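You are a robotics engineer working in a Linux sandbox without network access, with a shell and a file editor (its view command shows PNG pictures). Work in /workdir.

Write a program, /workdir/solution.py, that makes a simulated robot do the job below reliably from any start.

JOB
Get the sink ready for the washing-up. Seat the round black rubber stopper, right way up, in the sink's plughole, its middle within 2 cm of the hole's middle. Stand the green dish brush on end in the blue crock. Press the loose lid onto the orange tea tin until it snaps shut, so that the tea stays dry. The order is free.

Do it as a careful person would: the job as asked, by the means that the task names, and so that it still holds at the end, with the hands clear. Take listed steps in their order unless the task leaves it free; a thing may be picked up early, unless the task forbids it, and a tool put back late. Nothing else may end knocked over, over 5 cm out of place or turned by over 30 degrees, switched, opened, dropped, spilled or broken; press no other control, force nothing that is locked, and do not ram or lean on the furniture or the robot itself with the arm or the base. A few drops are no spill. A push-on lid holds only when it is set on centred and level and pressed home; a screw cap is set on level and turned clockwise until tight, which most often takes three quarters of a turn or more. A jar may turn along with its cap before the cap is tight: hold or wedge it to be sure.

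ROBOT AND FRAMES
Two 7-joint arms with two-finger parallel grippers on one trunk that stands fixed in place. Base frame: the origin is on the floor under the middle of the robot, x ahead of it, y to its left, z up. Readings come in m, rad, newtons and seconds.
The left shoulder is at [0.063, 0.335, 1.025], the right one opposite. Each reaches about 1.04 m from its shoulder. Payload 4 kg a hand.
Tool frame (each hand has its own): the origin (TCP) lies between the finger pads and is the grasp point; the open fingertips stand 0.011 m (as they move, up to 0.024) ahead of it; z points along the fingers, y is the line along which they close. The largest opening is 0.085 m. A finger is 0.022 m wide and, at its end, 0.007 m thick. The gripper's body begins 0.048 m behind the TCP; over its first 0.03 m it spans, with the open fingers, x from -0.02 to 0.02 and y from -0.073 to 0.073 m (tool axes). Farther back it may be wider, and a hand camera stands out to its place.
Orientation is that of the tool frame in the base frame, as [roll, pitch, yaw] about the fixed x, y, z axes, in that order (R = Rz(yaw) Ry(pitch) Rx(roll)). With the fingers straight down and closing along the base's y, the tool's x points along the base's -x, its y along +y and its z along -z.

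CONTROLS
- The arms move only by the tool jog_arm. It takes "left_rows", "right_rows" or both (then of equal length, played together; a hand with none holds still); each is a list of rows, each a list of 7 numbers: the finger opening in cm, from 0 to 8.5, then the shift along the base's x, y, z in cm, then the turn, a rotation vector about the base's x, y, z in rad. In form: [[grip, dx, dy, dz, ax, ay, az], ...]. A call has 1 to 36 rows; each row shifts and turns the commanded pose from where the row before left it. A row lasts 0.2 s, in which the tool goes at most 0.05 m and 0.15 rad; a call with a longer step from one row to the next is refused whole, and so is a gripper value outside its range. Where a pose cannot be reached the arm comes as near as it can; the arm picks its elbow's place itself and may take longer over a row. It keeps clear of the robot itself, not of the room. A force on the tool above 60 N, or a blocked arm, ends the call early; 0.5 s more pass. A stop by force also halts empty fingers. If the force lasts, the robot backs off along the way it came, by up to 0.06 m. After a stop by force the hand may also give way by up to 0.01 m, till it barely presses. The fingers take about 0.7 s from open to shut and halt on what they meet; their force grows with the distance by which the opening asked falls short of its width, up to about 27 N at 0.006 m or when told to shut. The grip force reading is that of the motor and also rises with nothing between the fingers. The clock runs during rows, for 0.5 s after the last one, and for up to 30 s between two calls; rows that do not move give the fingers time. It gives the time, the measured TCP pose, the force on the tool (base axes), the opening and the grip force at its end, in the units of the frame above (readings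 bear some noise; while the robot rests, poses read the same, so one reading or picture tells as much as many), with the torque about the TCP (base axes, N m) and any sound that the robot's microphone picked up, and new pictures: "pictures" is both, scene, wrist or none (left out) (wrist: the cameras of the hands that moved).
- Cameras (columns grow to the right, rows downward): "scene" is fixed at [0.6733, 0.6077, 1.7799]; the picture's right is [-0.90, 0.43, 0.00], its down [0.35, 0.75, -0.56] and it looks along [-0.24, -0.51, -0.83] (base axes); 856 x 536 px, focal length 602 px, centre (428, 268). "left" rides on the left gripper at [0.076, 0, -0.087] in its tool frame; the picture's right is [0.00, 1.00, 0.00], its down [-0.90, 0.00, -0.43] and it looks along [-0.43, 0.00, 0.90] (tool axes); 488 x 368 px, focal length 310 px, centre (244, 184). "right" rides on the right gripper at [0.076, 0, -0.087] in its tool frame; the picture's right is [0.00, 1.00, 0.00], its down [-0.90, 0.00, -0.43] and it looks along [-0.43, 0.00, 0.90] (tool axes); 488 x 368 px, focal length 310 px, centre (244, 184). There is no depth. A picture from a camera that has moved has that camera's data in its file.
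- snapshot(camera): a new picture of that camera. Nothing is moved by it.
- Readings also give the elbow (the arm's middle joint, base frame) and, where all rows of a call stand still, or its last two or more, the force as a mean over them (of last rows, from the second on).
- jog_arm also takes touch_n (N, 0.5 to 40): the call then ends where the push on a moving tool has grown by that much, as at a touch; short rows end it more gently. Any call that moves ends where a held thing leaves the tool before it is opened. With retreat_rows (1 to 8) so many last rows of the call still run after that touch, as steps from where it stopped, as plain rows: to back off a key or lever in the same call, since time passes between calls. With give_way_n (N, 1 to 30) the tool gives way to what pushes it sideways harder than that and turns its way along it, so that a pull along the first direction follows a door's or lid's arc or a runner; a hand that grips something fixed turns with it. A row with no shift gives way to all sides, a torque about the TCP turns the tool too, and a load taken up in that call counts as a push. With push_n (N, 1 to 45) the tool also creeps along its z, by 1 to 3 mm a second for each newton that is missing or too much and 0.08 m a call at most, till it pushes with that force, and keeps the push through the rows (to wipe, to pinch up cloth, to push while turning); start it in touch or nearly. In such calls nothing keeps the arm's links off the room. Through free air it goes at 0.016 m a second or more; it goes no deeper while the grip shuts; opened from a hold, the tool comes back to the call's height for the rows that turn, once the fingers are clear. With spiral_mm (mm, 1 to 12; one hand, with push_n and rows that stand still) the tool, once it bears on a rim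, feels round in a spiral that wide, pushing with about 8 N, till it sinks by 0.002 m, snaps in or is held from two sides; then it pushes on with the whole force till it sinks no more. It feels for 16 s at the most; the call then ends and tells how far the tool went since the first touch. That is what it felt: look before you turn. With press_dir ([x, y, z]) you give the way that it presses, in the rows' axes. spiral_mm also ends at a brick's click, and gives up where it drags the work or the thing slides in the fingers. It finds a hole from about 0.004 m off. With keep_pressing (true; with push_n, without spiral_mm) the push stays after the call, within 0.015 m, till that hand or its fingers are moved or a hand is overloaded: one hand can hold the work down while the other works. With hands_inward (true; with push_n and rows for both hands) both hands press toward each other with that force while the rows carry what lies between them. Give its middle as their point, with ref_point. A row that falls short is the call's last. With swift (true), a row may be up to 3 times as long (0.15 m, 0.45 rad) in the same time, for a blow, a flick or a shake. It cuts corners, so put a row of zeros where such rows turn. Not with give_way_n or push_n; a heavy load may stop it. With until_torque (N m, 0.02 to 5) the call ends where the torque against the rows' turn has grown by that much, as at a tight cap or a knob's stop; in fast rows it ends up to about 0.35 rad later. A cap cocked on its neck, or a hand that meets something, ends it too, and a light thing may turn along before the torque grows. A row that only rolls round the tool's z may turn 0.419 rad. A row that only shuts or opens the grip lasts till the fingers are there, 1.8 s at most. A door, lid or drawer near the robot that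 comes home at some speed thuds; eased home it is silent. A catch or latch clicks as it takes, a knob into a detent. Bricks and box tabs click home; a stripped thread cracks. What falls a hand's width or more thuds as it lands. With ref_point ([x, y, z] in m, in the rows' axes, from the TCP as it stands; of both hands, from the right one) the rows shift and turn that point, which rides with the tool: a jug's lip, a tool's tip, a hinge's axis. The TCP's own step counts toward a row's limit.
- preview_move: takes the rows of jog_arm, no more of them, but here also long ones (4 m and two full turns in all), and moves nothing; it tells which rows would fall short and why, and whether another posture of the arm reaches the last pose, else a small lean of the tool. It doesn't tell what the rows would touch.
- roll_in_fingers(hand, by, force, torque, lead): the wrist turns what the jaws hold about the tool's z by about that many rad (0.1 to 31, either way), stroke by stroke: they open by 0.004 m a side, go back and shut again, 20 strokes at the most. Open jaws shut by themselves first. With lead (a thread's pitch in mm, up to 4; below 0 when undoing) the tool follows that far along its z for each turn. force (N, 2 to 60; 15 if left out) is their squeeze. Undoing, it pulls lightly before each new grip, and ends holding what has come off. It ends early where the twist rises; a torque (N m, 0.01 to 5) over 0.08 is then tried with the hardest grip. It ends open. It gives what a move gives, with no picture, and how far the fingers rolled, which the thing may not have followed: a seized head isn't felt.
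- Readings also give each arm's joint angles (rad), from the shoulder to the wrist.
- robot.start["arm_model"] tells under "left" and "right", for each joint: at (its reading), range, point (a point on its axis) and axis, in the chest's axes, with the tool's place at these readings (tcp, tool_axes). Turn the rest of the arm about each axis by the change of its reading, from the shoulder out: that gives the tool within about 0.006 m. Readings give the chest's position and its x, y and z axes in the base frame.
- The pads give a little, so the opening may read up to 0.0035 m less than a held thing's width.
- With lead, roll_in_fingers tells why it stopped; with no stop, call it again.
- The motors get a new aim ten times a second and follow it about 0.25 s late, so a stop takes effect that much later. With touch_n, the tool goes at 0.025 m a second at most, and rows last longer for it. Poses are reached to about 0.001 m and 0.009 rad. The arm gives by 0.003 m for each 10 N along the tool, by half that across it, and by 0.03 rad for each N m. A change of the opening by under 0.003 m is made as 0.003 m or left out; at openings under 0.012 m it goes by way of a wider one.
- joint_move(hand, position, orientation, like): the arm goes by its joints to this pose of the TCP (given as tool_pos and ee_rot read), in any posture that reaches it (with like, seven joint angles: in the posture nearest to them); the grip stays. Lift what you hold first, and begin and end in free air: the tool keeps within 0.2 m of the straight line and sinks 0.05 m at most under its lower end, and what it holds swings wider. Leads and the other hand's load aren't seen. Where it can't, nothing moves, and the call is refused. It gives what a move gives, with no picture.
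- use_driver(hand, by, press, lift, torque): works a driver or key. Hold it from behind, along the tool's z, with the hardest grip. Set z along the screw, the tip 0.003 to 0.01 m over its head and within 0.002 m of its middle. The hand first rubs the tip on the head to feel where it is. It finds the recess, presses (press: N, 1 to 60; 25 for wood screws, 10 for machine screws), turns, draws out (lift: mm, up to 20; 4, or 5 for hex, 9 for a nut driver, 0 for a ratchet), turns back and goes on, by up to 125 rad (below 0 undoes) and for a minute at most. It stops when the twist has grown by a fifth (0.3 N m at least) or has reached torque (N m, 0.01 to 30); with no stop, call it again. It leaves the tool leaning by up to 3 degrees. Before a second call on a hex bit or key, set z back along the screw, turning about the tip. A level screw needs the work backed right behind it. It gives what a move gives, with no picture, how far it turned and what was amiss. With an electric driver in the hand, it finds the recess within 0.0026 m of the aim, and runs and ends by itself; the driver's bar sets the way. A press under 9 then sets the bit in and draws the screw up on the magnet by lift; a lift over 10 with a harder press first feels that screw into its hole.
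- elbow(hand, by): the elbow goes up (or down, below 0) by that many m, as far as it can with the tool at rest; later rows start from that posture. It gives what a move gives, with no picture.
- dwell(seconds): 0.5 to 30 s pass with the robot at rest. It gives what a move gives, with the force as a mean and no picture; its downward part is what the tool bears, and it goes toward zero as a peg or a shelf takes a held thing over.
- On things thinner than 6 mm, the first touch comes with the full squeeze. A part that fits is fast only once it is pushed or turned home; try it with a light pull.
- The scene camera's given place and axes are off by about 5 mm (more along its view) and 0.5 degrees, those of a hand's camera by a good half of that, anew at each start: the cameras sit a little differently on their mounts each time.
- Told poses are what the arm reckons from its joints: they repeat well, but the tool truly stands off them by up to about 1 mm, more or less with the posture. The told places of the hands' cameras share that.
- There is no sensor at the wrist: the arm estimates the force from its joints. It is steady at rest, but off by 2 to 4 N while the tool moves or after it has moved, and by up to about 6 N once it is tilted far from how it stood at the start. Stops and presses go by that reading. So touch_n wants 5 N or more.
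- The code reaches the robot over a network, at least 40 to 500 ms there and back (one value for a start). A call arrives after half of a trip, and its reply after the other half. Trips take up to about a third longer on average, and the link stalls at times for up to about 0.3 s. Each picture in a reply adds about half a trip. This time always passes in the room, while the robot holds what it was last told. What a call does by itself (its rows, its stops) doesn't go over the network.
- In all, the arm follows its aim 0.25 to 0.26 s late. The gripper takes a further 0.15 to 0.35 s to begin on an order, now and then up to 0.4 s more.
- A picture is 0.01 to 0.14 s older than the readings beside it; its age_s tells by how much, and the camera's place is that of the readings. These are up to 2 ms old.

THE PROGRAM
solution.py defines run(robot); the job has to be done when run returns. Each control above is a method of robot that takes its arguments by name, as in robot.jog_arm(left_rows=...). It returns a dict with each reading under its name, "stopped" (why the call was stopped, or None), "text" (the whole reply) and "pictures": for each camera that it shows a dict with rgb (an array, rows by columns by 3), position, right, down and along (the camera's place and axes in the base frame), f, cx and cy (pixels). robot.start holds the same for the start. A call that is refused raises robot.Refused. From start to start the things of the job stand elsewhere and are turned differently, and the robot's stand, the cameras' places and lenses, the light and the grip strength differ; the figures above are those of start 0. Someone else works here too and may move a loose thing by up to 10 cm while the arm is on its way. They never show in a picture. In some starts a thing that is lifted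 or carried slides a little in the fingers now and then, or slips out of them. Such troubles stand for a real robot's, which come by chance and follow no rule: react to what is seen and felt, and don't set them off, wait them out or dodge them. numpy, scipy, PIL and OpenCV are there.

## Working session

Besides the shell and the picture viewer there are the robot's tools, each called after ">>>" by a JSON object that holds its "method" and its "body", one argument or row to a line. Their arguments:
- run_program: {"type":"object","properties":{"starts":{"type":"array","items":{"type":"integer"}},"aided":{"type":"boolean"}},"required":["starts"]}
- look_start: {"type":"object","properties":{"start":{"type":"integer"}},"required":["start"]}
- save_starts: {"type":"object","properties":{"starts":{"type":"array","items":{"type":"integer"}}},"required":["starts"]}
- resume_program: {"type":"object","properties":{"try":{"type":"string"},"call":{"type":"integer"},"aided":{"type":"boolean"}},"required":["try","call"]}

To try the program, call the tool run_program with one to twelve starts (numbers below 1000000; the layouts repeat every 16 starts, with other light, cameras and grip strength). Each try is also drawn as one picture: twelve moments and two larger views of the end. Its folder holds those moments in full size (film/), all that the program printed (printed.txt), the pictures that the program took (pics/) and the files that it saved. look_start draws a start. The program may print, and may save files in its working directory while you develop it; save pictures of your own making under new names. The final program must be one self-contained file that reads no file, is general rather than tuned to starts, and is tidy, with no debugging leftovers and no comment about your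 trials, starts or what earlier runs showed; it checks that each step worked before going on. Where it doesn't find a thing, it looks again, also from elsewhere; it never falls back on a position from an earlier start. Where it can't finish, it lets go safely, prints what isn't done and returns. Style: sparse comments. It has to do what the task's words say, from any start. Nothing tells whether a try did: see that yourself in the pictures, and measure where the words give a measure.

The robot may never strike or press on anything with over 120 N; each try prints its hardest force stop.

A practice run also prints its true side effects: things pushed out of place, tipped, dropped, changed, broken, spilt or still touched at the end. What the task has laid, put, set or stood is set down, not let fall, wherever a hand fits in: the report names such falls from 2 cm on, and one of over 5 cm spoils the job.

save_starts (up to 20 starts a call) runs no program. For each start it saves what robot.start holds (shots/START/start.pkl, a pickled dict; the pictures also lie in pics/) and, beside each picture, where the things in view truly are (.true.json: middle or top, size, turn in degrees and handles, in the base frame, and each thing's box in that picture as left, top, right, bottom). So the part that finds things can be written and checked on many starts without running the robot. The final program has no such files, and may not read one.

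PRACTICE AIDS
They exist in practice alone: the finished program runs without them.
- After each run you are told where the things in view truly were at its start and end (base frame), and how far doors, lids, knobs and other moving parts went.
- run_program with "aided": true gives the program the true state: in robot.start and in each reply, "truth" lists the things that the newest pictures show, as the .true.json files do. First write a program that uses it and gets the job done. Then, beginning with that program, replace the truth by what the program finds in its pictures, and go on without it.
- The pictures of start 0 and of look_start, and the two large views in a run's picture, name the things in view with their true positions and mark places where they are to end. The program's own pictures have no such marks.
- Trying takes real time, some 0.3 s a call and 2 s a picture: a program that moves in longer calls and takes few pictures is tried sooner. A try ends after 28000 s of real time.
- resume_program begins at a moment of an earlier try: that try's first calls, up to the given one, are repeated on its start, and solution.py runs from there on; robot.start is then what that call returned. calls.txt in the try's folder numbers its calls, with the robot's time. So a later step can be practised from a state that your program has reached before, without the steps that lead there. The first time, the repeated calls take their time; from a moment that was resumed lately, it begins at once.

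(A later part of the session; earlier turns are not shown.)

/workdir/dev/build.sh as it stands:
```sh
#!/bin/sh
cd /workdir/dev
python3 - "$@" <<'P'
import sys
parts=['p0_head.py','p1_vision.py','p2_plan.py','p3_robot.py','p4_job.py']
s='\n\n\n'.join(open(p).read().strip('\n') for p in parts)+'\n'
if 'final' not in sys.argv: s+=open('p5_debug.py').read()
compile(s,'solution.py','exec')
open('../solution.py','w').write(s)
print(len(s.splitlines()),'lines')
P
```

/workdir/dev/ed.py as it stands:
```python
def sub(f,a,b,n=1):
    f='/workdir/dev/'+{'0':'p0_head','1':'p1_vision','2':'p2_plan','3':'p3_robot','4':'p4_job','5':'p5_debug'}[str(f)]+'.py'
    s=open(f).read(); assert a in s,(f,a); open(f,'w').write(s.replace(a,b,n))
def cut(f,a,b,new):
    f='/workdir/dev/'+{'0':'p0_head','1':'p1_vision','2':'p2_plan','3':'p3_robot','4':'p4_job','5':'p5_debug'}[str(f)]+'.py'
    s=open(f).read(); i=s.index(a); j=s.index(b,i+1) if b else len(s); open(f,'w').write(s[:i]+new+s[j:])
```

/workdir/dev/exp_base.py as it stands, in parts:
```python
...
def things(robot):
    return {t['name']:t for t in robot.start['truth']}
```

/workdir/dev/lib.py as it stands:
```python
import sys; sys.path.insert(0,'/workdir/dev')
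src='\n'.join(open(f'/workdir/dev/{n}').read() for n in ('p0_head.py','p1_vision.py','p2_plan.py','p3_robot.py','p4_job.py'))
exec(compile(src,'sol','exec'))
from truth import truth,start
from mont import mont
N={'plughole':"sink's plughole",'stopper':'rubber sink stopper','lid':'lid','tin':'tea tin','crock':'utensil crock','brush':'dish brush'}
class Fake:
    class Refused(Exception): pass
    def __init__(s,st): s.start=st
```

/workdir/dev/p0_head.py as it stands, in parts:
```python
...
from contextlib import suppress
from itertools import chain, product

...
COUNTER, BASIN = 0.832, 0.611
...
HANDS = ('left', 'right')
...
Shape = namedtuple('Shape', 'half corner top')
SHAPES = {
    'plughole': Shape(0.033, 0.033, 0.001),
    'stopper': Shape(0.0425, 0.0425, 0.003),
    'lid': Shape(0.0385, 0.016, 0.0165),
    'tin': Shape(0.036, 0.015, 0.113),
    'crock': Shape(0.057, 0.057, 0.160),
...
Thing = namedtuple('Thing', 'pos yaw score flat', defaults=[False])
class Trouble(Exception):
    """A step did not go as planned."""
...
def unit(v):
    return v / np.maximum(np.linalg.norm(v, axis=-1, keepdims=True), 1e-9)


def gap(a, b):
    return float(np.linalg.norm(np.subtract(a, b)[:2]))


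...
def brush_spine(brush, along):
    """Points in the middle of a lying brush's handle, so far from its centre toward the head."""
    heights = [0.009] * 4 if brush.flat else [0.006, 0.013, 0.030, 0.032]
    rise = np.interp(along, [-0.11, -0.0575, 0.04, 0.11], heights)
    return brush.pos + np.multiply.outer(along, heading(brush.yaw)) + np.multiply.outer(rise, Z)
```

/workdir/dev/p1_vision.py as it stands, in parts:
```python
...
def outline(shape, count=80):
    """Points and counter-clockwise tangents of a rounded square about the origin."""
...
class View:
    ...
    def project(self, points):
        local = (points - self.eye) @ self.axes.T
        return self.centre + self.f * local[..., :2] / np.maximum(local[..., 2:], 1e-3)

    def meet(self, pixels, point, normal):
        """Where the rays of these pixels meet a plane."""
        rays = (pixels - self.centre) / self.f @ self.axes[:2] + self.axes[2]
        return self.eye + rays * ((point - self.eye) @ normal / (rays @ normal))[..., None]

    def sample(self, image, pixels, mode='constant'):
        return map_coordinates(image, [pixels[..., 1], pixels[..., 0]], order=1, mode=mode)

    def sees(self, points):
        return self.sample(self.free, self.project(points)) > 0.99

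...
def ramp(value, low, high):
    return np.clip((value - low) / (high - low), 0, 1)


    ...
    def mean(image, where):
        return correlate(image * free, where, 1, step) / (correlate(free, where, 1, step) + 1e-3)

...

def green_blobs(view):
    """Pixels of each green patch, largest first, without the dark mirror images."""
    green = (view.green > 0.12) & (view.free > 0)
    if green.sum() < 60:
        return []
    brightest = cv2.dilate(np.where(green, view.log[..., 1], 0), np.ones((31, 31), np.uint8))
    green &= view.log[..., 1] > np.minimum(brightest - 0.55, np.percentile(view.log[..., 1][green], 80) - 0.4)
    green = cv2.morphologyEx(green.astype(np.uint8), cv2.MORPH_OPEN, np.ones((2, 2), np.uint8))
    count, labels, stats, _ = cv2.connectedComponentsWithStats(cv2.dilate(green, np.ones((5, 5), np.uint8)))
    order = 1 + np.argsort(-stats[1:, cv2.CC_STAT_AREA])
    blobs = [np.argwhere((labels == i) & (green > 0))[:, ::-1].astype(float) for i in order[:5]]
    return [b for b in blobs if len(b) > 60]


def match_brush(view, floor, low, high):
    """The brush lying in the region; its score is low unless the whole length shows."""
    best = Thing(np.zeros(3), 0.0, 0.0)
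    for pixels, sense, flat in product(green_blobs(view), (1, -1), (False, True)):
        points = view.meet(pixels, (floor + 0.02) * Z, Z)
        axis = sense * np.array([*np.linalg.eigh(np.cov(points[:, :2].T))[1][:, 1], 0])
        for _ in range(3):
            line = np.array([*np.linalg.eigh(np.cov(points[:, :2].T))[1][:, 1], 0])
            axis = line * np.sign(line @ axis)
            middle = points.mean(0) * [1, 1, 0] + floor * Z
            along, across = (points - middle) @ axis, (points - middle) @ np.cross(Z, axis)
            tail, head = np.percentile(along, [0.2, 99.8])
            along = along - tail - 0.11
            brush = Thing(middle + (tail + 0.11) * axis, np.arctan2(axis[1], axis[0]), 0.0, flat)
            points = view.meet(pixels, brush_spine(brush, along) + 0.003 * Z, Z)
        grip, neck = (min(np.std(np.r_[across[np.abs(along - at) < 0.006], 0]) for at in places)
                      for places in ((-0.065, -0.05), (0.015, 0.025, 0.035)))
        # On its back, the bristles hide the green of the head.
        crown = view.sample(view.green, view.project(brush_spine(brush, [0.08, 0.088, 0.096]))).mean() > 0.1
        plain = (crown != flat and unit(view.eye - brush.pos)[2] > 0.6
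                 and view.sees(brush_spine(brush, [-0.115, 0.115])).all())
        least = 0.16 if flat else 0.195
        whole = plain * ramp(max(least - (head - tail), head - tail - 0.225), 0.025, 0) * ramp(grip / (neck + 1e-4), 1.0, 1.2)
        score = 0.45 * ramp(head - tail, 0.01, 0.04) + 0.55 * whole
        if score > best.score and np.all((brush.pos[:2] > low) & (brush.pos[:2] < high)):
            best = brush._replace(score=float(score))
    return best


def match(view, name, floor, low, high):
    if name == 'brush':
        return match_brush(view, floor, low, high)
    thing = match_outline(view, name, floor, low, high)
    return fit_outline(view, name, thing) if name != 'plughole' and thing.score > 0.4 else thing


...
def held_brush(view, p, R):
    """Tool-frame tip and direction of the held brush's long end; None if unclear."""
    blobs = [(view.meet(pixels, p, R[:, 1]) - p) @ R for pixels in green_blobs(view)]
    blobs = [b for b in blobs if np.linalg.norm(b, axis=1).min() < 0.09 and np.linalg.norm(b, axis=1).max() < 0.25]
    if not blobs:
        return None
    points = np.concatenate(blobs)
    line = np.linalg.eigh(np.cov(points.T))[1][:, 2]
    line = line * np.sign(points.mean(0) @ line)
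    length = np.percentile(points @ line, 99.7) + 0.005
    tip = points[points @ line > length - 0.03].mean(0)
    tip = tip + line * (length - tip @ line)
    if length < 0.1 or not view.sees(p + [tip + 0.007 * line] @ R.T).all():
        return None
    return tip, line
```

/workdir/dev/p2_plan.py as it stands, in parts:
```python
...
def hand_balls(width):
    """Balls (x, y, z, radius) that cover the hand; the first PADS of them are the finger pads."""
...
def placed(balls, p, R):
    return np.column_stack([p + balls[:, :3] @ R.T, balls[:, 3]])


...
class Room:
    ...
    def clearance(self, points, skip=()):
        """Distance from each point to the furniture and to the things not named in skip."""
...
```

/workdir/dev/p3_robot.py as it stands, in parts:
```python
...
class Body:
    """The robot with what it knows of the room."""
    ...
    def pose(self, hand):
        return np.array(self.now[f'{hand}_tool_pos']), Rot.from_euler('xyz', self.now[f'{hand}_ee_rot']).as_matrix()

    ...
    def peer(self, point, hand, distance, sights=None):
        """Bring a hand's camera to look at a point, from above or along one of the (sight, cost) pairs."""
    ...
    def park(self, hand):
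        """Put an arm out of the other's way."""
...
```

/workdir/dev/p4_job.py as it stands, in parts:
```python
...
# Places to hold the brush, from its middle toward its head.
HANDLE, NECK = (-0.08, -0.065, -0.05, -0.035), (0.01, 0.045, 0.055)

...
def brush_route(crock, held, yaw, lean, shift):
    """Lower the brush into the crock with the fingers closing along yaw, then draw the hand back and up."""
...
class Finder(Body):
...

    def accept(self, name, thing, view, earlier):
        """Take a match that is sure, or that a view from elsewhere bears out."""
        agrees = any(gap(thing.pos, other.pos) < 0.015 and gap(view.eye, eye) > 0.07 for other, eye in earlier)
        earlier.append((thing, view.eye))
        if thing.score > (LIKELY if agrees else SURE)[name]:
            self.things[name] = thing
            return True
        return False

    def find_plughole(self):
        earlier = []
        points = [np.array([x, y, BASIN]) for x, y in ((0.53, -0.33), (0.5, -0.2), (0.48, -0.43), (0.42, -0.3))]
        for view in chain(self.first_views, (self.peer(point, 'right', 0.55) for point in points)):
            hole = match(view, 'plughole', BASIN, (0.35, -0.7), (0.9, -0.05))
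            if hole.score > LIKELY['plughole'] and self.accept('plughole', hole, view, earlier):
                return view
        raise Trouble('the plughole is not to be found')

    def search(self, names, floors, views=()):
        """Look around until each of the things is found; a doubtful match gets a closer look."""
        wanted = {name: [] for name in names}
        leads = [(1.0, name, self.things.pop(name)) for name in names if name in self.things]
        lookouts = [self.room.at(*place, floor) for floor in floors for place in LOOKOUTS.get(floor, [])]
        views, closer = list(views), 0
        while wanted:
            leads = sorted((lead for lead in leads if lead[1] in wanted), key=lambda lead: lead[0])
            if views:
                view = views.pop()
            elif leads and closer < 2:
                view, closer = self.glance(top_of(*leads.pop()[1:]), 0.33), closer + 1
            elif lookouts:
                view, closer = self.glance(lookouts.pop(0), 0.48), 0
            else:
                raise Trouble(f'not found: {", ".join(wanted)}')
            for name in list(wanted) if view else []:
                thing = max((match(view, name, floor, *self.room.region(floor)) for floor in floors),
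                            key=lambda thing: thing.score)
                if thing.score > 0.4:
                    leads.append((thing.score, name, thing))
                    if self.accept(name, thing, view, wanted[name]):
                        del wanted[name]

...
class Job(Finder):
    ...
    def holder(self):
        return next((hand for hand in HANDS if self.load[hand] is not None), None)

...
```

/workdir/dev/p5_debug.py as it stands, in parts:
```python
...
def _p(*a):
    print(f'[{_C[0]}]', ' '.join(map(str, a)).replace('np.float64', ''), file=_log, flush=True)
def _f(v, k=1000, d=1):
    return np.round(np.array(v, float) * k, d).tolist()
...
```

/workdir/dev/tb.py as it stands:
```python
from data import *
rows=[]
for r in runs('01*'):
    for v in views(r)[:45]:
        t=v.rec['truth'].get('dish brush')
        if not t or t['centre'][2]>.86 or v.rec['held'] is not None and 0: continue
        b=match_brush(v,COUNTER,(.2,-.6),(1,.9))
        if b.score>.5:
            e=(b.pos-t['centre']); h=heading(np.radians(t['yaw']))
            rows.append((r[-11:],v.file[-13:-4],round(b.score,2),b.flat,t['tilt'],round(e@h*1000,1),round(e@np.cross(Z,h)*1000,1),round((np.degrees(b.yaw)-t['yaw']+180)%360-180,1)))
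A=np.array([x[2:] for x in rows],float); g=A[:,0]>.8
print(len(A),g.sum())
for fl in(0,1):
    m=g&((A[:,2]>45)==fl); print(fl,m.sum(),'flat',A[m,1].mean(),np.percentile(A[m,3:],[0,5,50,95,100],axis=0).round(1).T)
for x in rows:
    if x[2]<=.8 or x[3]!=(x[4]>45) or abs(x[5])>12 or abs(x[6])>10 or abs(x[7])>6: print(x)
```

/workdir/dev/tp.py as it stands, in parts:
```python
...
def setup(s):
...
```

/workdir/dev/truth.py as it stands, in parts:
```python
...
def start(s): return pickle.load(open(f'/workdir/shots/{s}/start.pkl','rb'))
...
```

View /workdir/view/m.png

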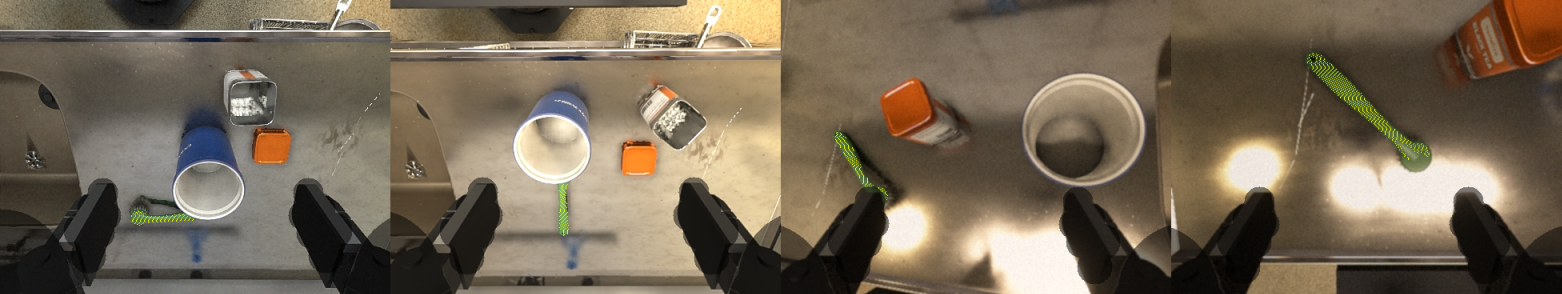

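```bash
cd /workdir/dev; cat > e7.py <<'E'
from ed import *
cut(1,"        crown = view.sample(view.green","        least = 0.16",'''        crown = view.project(brush_spine(brush, 0.088) + np.concatenate([k * outline(SHAPES['stopper'], 20)[0] for k in (0.15, 0.3)]))
        bristly = view.sample(view.green, crown).mean() < 0.08 and np.abs(np.diff(view.sample(view.light, crown))).mean() > 0.07
        plain = bristly == flat and unit(view.eye - brush.pos)[2] > 0.6 and view.sees(brush_spine(brush, [-0.115, 0.115])).all()
''')
cut(4,"    def find_plughole(","    def search(",'''    def find_plughole(self):
        """Take the plughole's place from a close view that another view bears out."""
        region = (0.35, -0.7), (0.9, -0.05)
        earlier = [(match(view, 'plughole', BASIN, *region), view.eye) for view in self.first_views]
        for place in (0.55, -0.33), (0.5, -0.2), (0.48, -0.43), (0.42, -0.3), (0.6, -0.25):
            view = self.peer(np.array([*place, BASIN]), 'right', 0.55)
            if self.accept('plughole', match(view, 'plughole', BASIN, *region), view, earlier, 0.01):
                return view
        raise Trouble('the plughole is not to be found')

''')
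sub(4,"def accept(self, name, thing, view, earlier):","def accept(self, name, thing, view, earlier, within=0.015):")
sub(4,"gap(thing.pos, other.pos) < 0.015 and gap(view.eye, eye) > 0.07 for other, eye in earlier)","gap(thing.pos, other.pos) < within and gap(view.eye, eye) > 0.07\n                     for other, eye in earlier if other.score > 0.4)")
sub(0,"from itertools import chain, product","from itertools import product")
E
python3 e7.py; python3 tb.py 2>&1 | sed 's/np.float64//g' | tail -22; cat > tc.py <<'E'
from tp import *
j=setup(7)
for h in HANDS: j.park(h)
B=hand_balls(.045)
for held in ([[.1439,0,.0826],[.905,0,.425],[-.006,0,.010]],[[.139,0,.0725],[.93,0,.37],[-.006,0,.010]],[[.125,0,.065],[.93,0,.37],[-.006,0,.010]]):
  for w in (.045,.035):
    B=hand_balls(w); o=[]
    for lean in (0,.1,.2,-.1,-.2):
      best=[]
      for sh in (0,-.007,.007):
        p,R=brush_route(j.things['crock'],np.array(held),0,lean,sh)[1]
        P=placed(B,p,R); s=j.room.clearance(P[:,:3],['brush'])-P[:,3]; best.append((round(s.min()*1000),int(s.argmin())))
      o.append((lean,best))
    print(held[0],w,str(o[:5]).replace(' ',''))
E
python3 tc.py
```

```text
 [-176.    -0.8    0.     0.9  165.6]]
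1 26 flat 1.0 [[-3.5 -3.3 -1.8 -1.4 -1.2]
 [-3.5 -0.9 -0.4  2.9  7.2]
 [-2.3 -2.2 -2.   4.6  6.7]]
('010_start35', '/000_left', 0.93, True, 0, (-7.0), (13.6), (-176.0))
('011_start46', '/150_left', 1.0, True, 144, (-3.5), (7.2), (6.7))
('011_start46', '157_right', 1.0, True, 144, (-3.5), (3.8), (6.7))
('012_start52', '000_right', 0.69, False, 0, (0.2), (-2.5), (-0.5))
('012_start54', '/070_left', 0.64, True, 0, (16.4), (-7.6), (179.0))
('012_start55', '/082_left', 0.93, False, 0, (25.4), (-2.0), (165.6))
('013_start60', '/000_left', 0.72, False, 0, (-2.8), (-5.8), (-0.2))
('014_start68', '/166_left', 0.85, True, 5, (6.2), (-11.9), (-6.5))
('014_start71', '/124_left', 0.96, False, 0, (17.2), (-1.0), (-0.2))
('014_start71', '/126_left', 0.97, False, 0, (17.0), (-1.0), (-0.1))
('014_start71', '/133_left', 0.99, False, 0, (15.7), (-1.0), (-0.2))
('014_start71', '/135_left', 0.94, False, 0, (18.0), (-1.1), (-0.2))
('014_start71', '/142_left', 0.97, False, 0, (17.0), (-0.7), (-0.2))
('014_start71', '/144_left', 0.93, False, 0, (18.7), (-1.1), (-0.3))
('014_start71', '/150_left', 0.95, False, 0, (17.8), (-1.1), (-0.2))
('014_start71', '/152_left', 0.96, False, 0, (17.3), (-1.1), (-0.2))
('014_start71', '/162_left', 0.95, False, 0, (17.0), (-0.8), (-0.2))
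('014_start71', '168_right', 0.55, True, 0, (-1.4), (3.3), (-173.7))
[0.1439, 0, 0.0826] 0.045 [(0,[(6,13),(8,15),(6,13)]),(0.1,[(10,13),(10,13),(10,13)]),(0.2,[(13,13),(13,13),(9,3)]),(-0.1,[(2,4),(1,4),(4,13)]),(-0.2,[(-5,3),(-5,3),(-4,4)])]
[0.1439, 0, 0.0826] 0.035 [(0,[(5,13),(6,13),(5,13)]),(0.1,[(10,13),(10,13),(10,13)]),(0.2,[(14,13),(13,13),(12,9)]),(-0.1,[(4,4),(0,4),(2,13)]),(-0.2,[(-4,4),(-5,3),(-4,4)])]
[0.139, 0, 0.0725] 0.045 [(0,[(-4,13),(-2,5),(-6,13)]),(0.1,[(-1,13),(-1,13),(-1,13)]),(0.2,[(2,13),(2,13),(2,13)]),(-0.1,[(-5,5),(-5,4),(-5,5)]),(-0.2,[(-5,4),(-5,3),(-5,4)])]
[0.139, 0, 0.0725] 0.035 [(0,[(-6,13),(-3,13),(-6,13)]),(0.1,[(-2,13),(-2,13),(-2,13)]),(0.2,[(3,13),(2,13),(4,13)]),(-0.1,[(-5,5),(-5,5),(-5,13)]),(-0.2,[(-5,4),(-5,3),(-5,5)])]
[0.125, 0, 0.065] 0.045 [(0,[(-11,15),(-6,12),(-16,15)]),(0.1,[(-16,13),(-16,13),(-16,13)]),(0.2,[(-13,13),(-14,13),(-11,13)]),(-0.1,[(-5,2),(-5,2),(-8,12)]),(-0.2,[(-5,1),(-5,1),(-5,2)])]
[0.125, 0, 0.065] 0.035 [(0,[(-14,13),(-9,13),(-16,13)]),(0.1,[(-16,13),(-16,13),(-14,15)]),(0.2,[(-10,13),(-13,15),(-6,15)]),(-0.1,[(-6,12),(-5,2),(-12,12)]),(-0.2,[(-5,2),(-5,1),(-5,2)])]
```

```bash
cd /workdir/dev; cat > e8.py <<'E'
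from ed import *
cut(1,"def match_brush(","def match(view",'''def match_brush(view, floor, low, high):
    """The brush lying in the region; its score is low unless the whole length shows."""
    best = Thing(np.zeros(3), 0.0, 0.0)
    rings = np.concatenate([outline(Shape(radius, radius, 0), 20)[0] for radius in (0.006, 0.013)])
    for pixels, sense, flat in product(green_blobs(view), (1, -1), (False, True)):
        points = view.meet(pixels, (floor + 0.02) * Z, Z)
        axis = sense * main_axis(points * [1, 1, 0])
        for _ in range(3):
            line = main_axis(points * [1, 1, 0])
            axis = line * np.sign(line @ axis)
            middle = points.mean(0) * [1, 1, 0] + floor * Z
            along, across = (points - middle) @ axis, (points - middle) @ np.cross(Z, axis)
            tail, head = np.percentile(along, [0.2, 99.8])
            centre = tail + 0.11 if flat else (tail + head) / 2 + 0.002
            brush = Thing(middle + centre * axis, np.arctan2(axis[1], axis[0]), 0.0, flat)
            points = view.meet(pixels, brush_spine(brush, along - centre) + 0.003 * Z, Z)
        end, grip, neck = (min(np.std(np.r_[across[np.abs(along - centre - at) < 0.006], 0]) for at in places) + 1e-4
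                           for places in ([-0.088], [-0.062, -0.05], [0.015, 0.025, 0.035]))
        # On its back, the bristles hide the green of the head.
        crown = view.project(brush_spine(brush, 0.088) + rings)
        bristly = view.sample(view.green, crown).mean() < 0.08 and np.abs(np.diff(view.sample(view.light, crown))).mean() > 0.07
        plain = bristly == flat and unit(view.eye - brush.pos)[2] > 0.6 and view.sees(brush_spine(brush, [-0.115, 0.115])).all()
        misfit = max((0.16 if flat else 0.195) - (head - tail), head - tail - 0.225)
        whole = plain * ramp(misfit, 0.025, 0) * ramp(grip / neck, 1.0, 1.2) * ramp(end / grip, 1.4, 1.15)
        score = 0.45 * ramp(head - tail, 0.01, 0.04) + 0.55 * whole
        if score > best.score and np.all((brush.pos[:2] > low) & (brush.pos[:2] < high)):
            best = brush._replace(score=float(score))
    return best


''')
sub(1,"def green_blobs(view):",'''def main_axis(points):
    return np.linalg.eigh(np.cov(points.T))[1][:, 2]


def green_blobs(view):''')
sub(1,"    line = np.linalg.eigh(np.cov(points.T))[1][:, 2]\n    line = line *","    line = main_axis(points)\n    line = line *")
sub(4,"(-0.08, -0.065, -0.05, -0.035)","(-0.08, -0.066, -0.054, -0.042)")
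E
python3 e8.py; python3 tb.py 2>&1 | sed 's/np.float64//g' | tail -22; ./build.sh
```

```text
218 216
0 190 flat 0.005263157894736842 [[ -8.4  -6.4  -3.    3.7   6.8]
 [-11.9  -3.8  -1.1   1.9   4. ]
 [ -6.5  -0.8   0.    0.9   1.9]]
1 26 flat 1.0 [[-3.5 -3.3 -1.8 -1.4 -1.2]
 [-3.5 -0.9 -0.4  2.9  7.2]
 [-2.3 -2.2 -2.   4.6  6.7]]
('011_start46', '/150_left', 1.0, True, 144, (-3.5), (7.2), (6.7))
('011_start46', '157_right', 1.0, True, 144, (-3.5), (3.8), (6.7))
('012_start52', '000_right', 0.63, False, 0, (-1.4), (-2.7), (-0.4))
('013_start60', '/000_left', 0.67, False, 0, (-18.3), (-6.0), (-0.1))
('014_start68', '/166_left', 0.85, True, 5, (6.2), (-11.9), (-6.5))
1389 lines
```

>>> {"method": "resume_program", "body": {
  "try": "runs/011_start43",
  "call": 53,
  "aided": true
}}

```text
start 43: the program crashed; ended at 130 s after 0 calls; force stops 0; side effects: none; picture: runs/015_start43/film.png
truly, at the start (base frame, m): rubber sink stopper middle [0.47, -0.22, 0.627], turned -90.0 degrees; sink's plughole top [0.689, -0.337, 0.612], turned -90.0 degrees; dish brush middle [0.824, 0.264, 0.851], turned 169.0 degrees; utensil crock middle [0.386, 0.147, 0.912], turned 45.0 degrees; tea tin middle [0.673, 0.417, 0.888], turned 170.0 degrees
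truly, at the end (base frame, m): rubber sink stopper middle [0.693, -0.34, 0.628], turned 15.0 degrees; sink's plughole top [0.689, -0.337, 0.612], turned -90.0 degrees; dish brush middle [0.824, 0.264, 0.851], turned 169.0 degrees; utensil crock middle [0.386, 0.147, 0.912], turned 45.0 degrees; tea tin middle [0.673, 0.417, 0.888], turned 170.0 degrees; lid middle [0.679, 0.403, 0.951], turned -6.0 degrees; blue peeler middle [0.977, 0.202, 0.995], turned -90.0 degrees
truly, parts that move: tap spout turns from 0 (shut) to -50 (open) degrees: 0 at the start, 0 to 0 on the way, 0 at the end; tap lever turns from 0 (shut) to 36 (open) degrees: -0 at the start, -0 to -0 on the way, -0 at the end; tap heat collar turns from 0 (shut) to 40 (open) degrees: 0 at the start, 0 to 0 on the way, 0 at the end
Traceback (most recent call last):
  File "solution.py", line 1387, in run
    _run(_Spy(robot))
    ~~~~^^^^^^^^^^^^^
  File "solution.py", line 1283, in run
    job = Job(robot)
  File "solution.py", line 997, in __init__
    super().__init__(robot)
    ~~~~~~~~~~~~~~~~^^^^^^^
  File "solution.py", line 915, in __init__
    self.first_views = [self.look(hand, robot.start['pictures'][hand]) for hand in HANDS]
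                                        ~~~~~~~~~~~~~~~~~~~~~~~^^^^^^
KeyError: 'left'
```

```bash
cd /workdir/dev; cat > p6_inject.py <<'E'

_J = {}
_oldcall = Body.call
def _inj(self, control, **k):
    h = self.holder() if hasattr(self, 'source') else None
    if not _J:
        g = np.random.default_rng(int(abs(self.robot.start['pictures']['scene']['position'][0]) * 1e6) + SEED)
        _J.update(g=g, stopper=g.integers(1, 6), lid=g.choice([3, 3, 4, 4, 4, 5]), brush=g.integers(2, 7))
    if h and control == 'jog_arm' and f'{h}_rows' in k and self.source[0] in DROP:
        name = self.source[0]; _J[name] -= 1
        if _J[name] == 0:
            rows = k[f'{h}_rows']; j = _J['g'].integers(0, len(rows))
            for r in rows[j:]: r[0] = 8.5
            self.robot.jog_arm(**k)
            self.robot.jog_arm(**{f'{h}_rows': [[8.5, 0, 0, 0, 0, 0, 0]] * 3})
            _p('INJECT', name, j, len(rows), _f(self.pose(h)[0], 1, 3))
            k = {f'{h}_rows': [[0, 0, 0, 0, 0, 0, 0]] * 6}
    return _oldcall(self, control, **k)
Body.call = _inj
E
cat > build.sh <<'E'
#!/bin/sh
cd /workdir/dev
python3 - "$@" <<'P'
import sys
parts=['p0_head.py','p1_vision.py','p2_plan.py','p3_robot.py','p4_job.py']
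s='\n\n\n'.join(open(p).read().strip('\n') for p in parts)+'\n'
if 'final' not in sys.argv: s+=open('p5_debug.py').read()
if 'drop' in sys.argv: s+=f'\nSEED = 0\nDROP = {sys.argv[2:]}\n'+open('p6_inject.py').read()
compile(s,'solution.py','exec')
open('../solution.py','w').write(s)
print(len(s.splitlines()),'lines')
P
E
./build.sh drop stopper lid brush
```

```text
1411 lines
```

>>> {"method": "run_program", "body": {
  "starts": [43,68,71,74,76,77],
  "aided": true
}}

```text
start 43: the program ran to its end; ended at 617 s after 299 calls; force stops 0; side effects: brush is still touched; picture: runs/016_start43/film.png
truly, at the start (base frame, m): rubber sink stopper middle [0.47, -0.22, 0.627], turned -90.0 degrees; sink's plughole top [0.689, -0.337, 0.612], turned -90.0 degrees; dish brush middle [0.824, 0.264, 0.851], turned 169.0 degrees; utensil crock middle [0.386, 0.147, 0.912], turned 45.0 degrees; tea tin middle [0.673, 0.417, 0.888], turned 170.0 degrees
truly, at the end (base frame, m): rubber sink stopper middle [0.689, -0.337, 0.627], turned -128.0 degrees; sink's plughole top [0.689, -0.337, 0.612], turned -90.0 degrees; dish brush middle [0.282, 0.519, 1.163], turned 136.0 degrees; utensil crock middle [0.386, 0.147, 0.912], turned 45.0 degrees; tea tin middle [0.671, 0.421, 0.888], turned 170.0 degrees
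truly, parts that move: tap spout turns from 0 (shut) to -50 (open) degrees: 0 at the start, 0 to 0 on the way, 0 at the end; tap lever turns from 0 (shut) to 36 (open) degrees: -0 at the start, -0 to -0 on the way, -0 at the end; tap heat collar turns from 0 (shut) to 40 (open) degrees: 0 at the start, 0 to 0 on the way, 0 at the end
Trying again: the stopper is not where it was
Trying again: it slipped out of the fingers
Trying again: it slipped out of the fingers
Trying again: the lid does not sit on the tin
Trying again: the lid lay askew on the tin
Trying again: stopped in row 3 (left hand): the held thing left the tool; the commanded pose is now the measured one
Trying again: it slipped out of the fingers
Trying again: it slipped out of the fingers
Trying again: the brush does not reach the bottom of the crock
Trying again: no free way to a free spot
Trying again: no free way to a free spot
Trying again: no free way to a free spot
Trying again: no free way to a free spot
Trying again: no free way to a free spot
Trying again: no free way to a free spot
Trying again: no free way to a free spot
Not done: standing the brush in the crock

start 68: the program ran to its end; ended at 450 s after 213 calls; force stops 0; side effects: none; picture: runs/016_start68/film.png
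truly, at the start (base frame, m): rubber sink stopper middle [0.42, -0.27, 0.627], turned -90.0 degrees; sink's plughole top [0.639, -0.387, 0.612], turned -90.0 degrees; dish brush middle [0.805, 0.132, 0.851], turned -136.0 degrees; utensil crock middle [0.513, -0.001, 0.912], turned 73.0 degrees; tea tin middle [0.591, 0.218, 0.888], turned -148.0 degrees; lid middle [0.48, 0.32, 0.841], turned -90.0 degrees
truly, at the end (base frame, m): rubber sink stopper middle [0.637, -0.385, 0.627], turned 164.0 degrees; sink's plughole top [0.639, -0.387, 0.612], turned -90.0 degrees; dish brush middle [0.488, -0.017, 0.941], turned 32.0 degrees; utensil crock middle [0.513, -0.001, 0.912], turned 73.0 degrees; tea tin middle [0.59, 0.214, 0.888], turned -148.0 degrees
truly, parts that move: tap spout turns from 0 (shut) to -50 (open) degrees: 0 at the start, 0 to 0 on the way, 0 at the end
Trying again: it slipped out of the fingers
Trying again: it slipped out of the fingers
Trying again: the lid is not where it was
Trying again: the lid is not where it was
Trying again: it slipped out of the fingers

start 71: the program ran to its end; ended at 419 s after 181 calls; force stops 0; side effects: none; picture: runs/016_start71/film.png
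truly, at the start (base frame, m): rubber sink stopper middle [0.42, -0.27, 0.627], turned -90.0 degrees; sink's plughole top [0.639, -0.387, 0.612], turned -90.0 degrees; dish brush middle [0.739, 0.231, 0.851], turned 129.0 degrees; utensil crock middle [0.425, -0.034, 0.912], turned -50.0 degrees; tea tin middle [0.642, 0.077, 0.888], turned 86.0 degrees; lid middle [0.48, 0.32, 0.841], turned -90.0 degrees
truly, at the end (base frame, m): rubber sink stopper middle [0.638, -0.385, 0.628], turned -16.0 degrees; sink's plughole top [0.639, -0.387, 0.612], turned -90.0 degrees; dish brush middle [0.39, -0.038, 0.942], turned 8.0 degrees; utensil crock middle [0.425, -0.034, 0.912], turned -50.0 degrees; tea tin middle [0.639, 0.075, 0.888], turned 86.0 degrees
truly, parts that move: tap spout turns from 0 (shut) to -50 (open) degrees: 0 at the start, 0 to 0 on the way, 0 at the end; tap lever turns from 0 (shut) to 36 (open) degrees: -0 at the start, -0 to -0 on the way, -0 at the end
Trying again: it slipped out of the fingers
Trying again: it slipped out of the fingers

start 74: the program ran to its end; ended at 882 s after 404 calls; force stops 0; side effects: none; picture: runs/016_start74/film.png
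truly, at the start (base frame, m): rubber sink stopper middle [0.646, -0.278, 0.627], turned -8.0 degrees; sink's plughole top [0.639, -0.387, 0.612], turned -90.0 degrees; dish brush middle [0.765, 0.113, 0.851], turned -102.0 degrees; utensil crock middle [0.365, -0.07, 0.912], turned 142.0 degrees; tea tin middle [0.367, 0.218, 0.888], turned -62.0 degrees; lid middle [0.48, 0.32, 0.841], turned -90.0 degrees
truly, at the end (base frame, m): rubber sink stopper middle [0.639, -0.39, 0.63], turned -24.0 degrees; sink's plughole top [0.639, -0.387, 0.612], turned -90.0 degrees; dish brush middle [0.369, -0.098, 0.941], turned 111.0 degrees; utensil crock middle [0.365, -0.07, 0.912], turned 142.0 degrees; tea tin middle [0.366, 0.217, 0.888], turned -63.0 degrees
Trying again: it slipped out of the fingers
Trying again: it slipped out of the fingers
Trying again: the lid does not slip over the rim
Trying again: the lid does not slip over the rim
Trying again: stopped in row 5 (left hand): the held thing left the tool; the commanded pose is now the measured one
Trying again: the lid lay askew on the tin
Trying again: the lid does not slip over the rim
Trying again: the lid does not slip over the rim
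Trying again: the lid does not slip over the rim
Trying again: stopped (left hand): the held thing left the tool; the commanded pose is now the measured one
Not done: snapping the lid onto the tea tin
Trying again: it slipped out of the fingers

start 76: the program ran to its end; ended at 850 s after 388 calls; force stops 0; side effects: none; picture: runs/016_start76/film.png
truly, at the start (base frame, m): rubber sink stopper middle [0.42, -0.22, 0.627], turned -90.0 degrees; sink's plughole top [0.639, -0.337, 0.612], turned -90.0 degrees; dish brush middle [0.598, 0.19, 0.851], turned 178.0 degrees; utensil crock middle [0.382, 0.196, 0.912], turned -123.0 degrees; tea tin middle [0.359, 0.41, 0.888], turned -128.0 degrees; lid middle [0.48, 0.37, 0.841], turned -90.0 degrees
truly, at the end (base frame, m): rubber sink stopper middle [0.638, -0.337, 0.628], turned -137.0 degrees; sink's plughole top [0.639, -0.337, 0.612], turned -90.0 degrees; dish brush middle [0.359, 0.171, 0.942], turned 44.0 degrees; utensil crock middle [0.382, 0.196, 0.912], turned -123.0 degrees; tea tin middle [0.352, 0.408, 0.888], turned -132.0 degrees; lid middle [0.492, 0.376, 0.841], turned -11.0 degrees
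truly, parts that move: tap spout turns from 0 (shut) to -50 (open) degrees: 0 at the start, 0 to 0 on the way, 0 at the end; tap lever turns from 0 (shut) to 36 (open) degrees: -0 at the start, -0 to -0 on the way, -0 at the end; tap heat collar turns from 0 (shut) to 40 (open) degrees: 0 at the start, 0 to 0 on the way, 0 at the end
Trying again: it slipped out of the fingers
Trying again: the stopper is not where it was
Trying again: it slipped out of the fingers
Trying again: the lid does not slip over the rim
Trying again: the lid does not slip over the rim
Trying again: the lid does not slip over the rim
Trying again: the lid does not slip over the rim
Trying again: the lid does not slip over the rim
Trying again: stopped (left hand): the held thing left the tool; the commanded pose is now the measured one
Trying again: the lid does not slip over the rim
Trying again: the lid does not slip over the rim
Trying again: stopped in row 4 (left hand): the held thing left the tool; the commanded pose is now the measured one
Not done: snapping the lid onto the tea tin

start 77: the program ran to its end; ended at 922 s after 413 calls; force stops 0; side effects: none; picture: runs/016_start77/film.png
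truly, at the start (base frame, m): rubber sink stopper middle [0.47, -0.27, 0.627], turned -90.0 degrees; sink's plughole top [0.689, -0.387, 0.612], turned -90.0 degrees; dish brush middle [0.782, 0.002, 0.851], turned -100.0 degrees; utensil crock middle [0.425, 0.142, 0.912], turned -66.0 degrees; tea tin middle [0.65, 0.392, 0.888], turned 98.0 degrees; lid middle [0.53, 0.32, 0.841], turned -90.0 degrees
truly, at the end (base frame, m): rubber sink stopper middle [0.686, -0.392, 0.627], turned 32.0 degrees; sink's plughole top [0.689, -0.387, 0.612], turned -90.0 degrees; dish brush middle [0.414, 0.173, 0.942], turned -77.0 degrees; utensil crock middle [0.425, 0.142, 0.912], turned -66.0 degrees; tea tin middle [0.651, 0.392, 0.888], turned 100.0 degrees
truly, parts that move: tap spout turns from 0 (shut) to -50 (open) degrees: 0 at the start, 0 to 0 on the way, 0 at the end; tap lever turns from 0 (shut) to 36 (open) degrees: -0 at the start, -0 to -0 on the way, -0 at the end; tap heat collar turns from 0 (shut) to 40 (open) degrees: 0 at the start, 0 to 0 on the way, 0 at the end
Trying again: it slipped out of the fingers
Trying again: it slipped out of the fingers
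Trying again: the lid does not slip over the rim
Trying again: the lid does not slip over the rim
Trying again: the lid does not slip over the rim
Trying again: the lid does not slip over the rim
Trying again: stopped in row 2 (left hand): the held thing left the tool; the commanded pose is now the measured one
Trying again: the lid does not slip over the rim
Trying again: the lid does not slip over the rim
Trying again: the lid does not slip over the rim
Trying again: the lid does not slip over the rim
Not done: snapping the lid onto the tea tin
```

```bash
cd /workdir; for s in 74 76 77 43 68; do echo "== $s"; grep -A3 "INJECT lid" runs/016_start$s/log.txt | grep -E "INJECT|T lid" | cut -c1-110;  grep -B3 "INJECT lid" runs/016_start$s/log.txt | grep -E "T lid" | tail -1 | cut -c1-110; done; sed -n '/does not reach the bottom/,$p' runs/016_start43/log.txt | head -12 | cut -c1-150;  grep -B22 -m1 'does not reach the bottom' runs/016_start43/log.txt | cut -c1-170
```

```text
== 74
[79] INJECT lid 1 5 [0.347, 0.263, 1.049]
[79] INJECT lid 1 5 [0.347, 0.263, 1.049]
== 76
[92] INJECT lid 0 7 [0.361, 0.399, 0.989]
[93]    T lid [0.354, 0.388, 0.951] -133.0 23
[92] INJECT lid 0 7 [0.361, 0.399, 0.989]
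== 77
[83] INJECT lid 3 5 [0.657, 0.344, 1.049]
[83] INJECT lid 3 5 [0.657, 0.344, 1.049]
== 43
[92] INJECT lid 3 5 [0.681, 0.466, 1.049]
[92] INJECT lid 3 5 [0.681, 0.466, 1.049]
== 68
[73] INJECT lid 0 5 [0.479, 0.32, 0.901]
[73] INJECT lid 0 5 [0.479, 0.32, 0.901]
[270] stand_brush TROUBLE the brush does not reach the bottom of the crock
[272]    T dish brush [0.383, 0.14, 1.025] 97.0 98
[273]    T dish brush [0.382, 0.141, 1.14] 97.0 98
[274] plan ('left', 840, 0, None) 0.9s
[274] begin TROUBLE no free way to a free spot
[274] set_down TROUBLE no free way to a free spot
[276] plan ('left', 840, 0, None) 0.9s
[276] begin TROUBLE no free way to a free spot
[276] set_down TROUBLE no free way to a free spot
[278] plan ('left', 840, 0, None) 1.0s
[278] begin TROUBLE no free way to a free spot
[278] set_down TROUBLE no free way to a free spot
[251] set_grip ('left', 0, 0.0252, [0.7378, 0.2019, 0.8591]) 0.0s
[252]    T dish brush [0.814, 0.229, 0.855] 21.0 170
[252] picked brush [[-148.3, 0.0, 112.2], [-852.5, 0.0, 522.7], [-5.7, 0.0, -9.4]]
[253]    T dish brush [0.811, 0.229, 0.873] 21.0 166
[253] SLID brush [8.0, 0.0, 8.0] tilt 166 z 0.873 after 1.3
[254]    T dish brush [0.777, 0.217, 1.015] 21.0 148
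[254] SLID brush [21.0, 1.0, 11.0] tilt 148 z 1.015 after 2.9
[255]    T dish brush [0.65, 0.209, 1.036] 24.0 122
[256]    T dish brush [0.551, 0.14, 1.123] -11.0 89
[257]    T dish brush [0.387, 0.071, 1.145] -92.0 71
[257] begin ('the crock', 'left', (1.38), [0.387, 0.116, 1.223], [-0.0, -0.73, -0.68], '') 0.4s
[259] REFUSED right [0.46, -0.5, -0.32, 1.0, 0.5, 1.99, -2.35] [0.21, -1.13, -0.62, 0.81, 0.16, 1.83, -1.44] [-0.166, -0.198, 1.476] other 0.44 [0, 6, 23] own 0.116
[260] REFUSED right [0.46, -0.5, -0.32, 1.0, 0.5, 1.99, -2.35] [0.18, -0.82, -0.43, 1.0, 0.1, 1.9, -1.99] [0.038, -0.218, 1.454] other 0.44 [0, 6, 23] own 0.116
[261] REFUSED right [0.46, -0.5, -0.32, 1.0, 0.5, 1.99, -2.35] [0.12, -1.02, -0.74, 0.44, 0.3, 1.68, -2.06] [-0.254, -0.176, 1.599] other 0.44 [0, 6, 23] own 0.116
[265] REFUSED right [0.47, -0.73, -1.28, 0.89, -0.48, 0.81, -0.93] [0.3, -0.77, -1.43, 1.02, -0.85, 0.28, -0.39] [-0.56, 0.049, 1.524] other 0.526 [7, 30, 9] own 0.199
[267] begin ('a place to look from', 'right', (3.98), [0.078, 0.147, 1.14], [0.99, -0.0, -0.12], '') 1.9s
[268] held_brush ([-63.2, 0.0, 186.8], [-0.36, -0.0, 0.93]) 0.0s
[268]   match crock 0.832 0.9 [0.383, 0.147] ([-2.9, 0.5], '')
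[268] plan ('left', 15, 15, (1.06)) 0.0s
[269]    T dish brush [0.383, 0.14, 1.141] 94.0 98
[270]    T dish brush [0.383, 0.14, 0.995] 97.0 98
[270]    stop jog_arm stopped in row 6 (left hand): the force on the tool changed by as much None [0.3834, 0.1458, 1.0852] [1.0, 1.6, -3.1]
[270] stand_brush TROUBLE the brush does not reach the bottom of the crock
```

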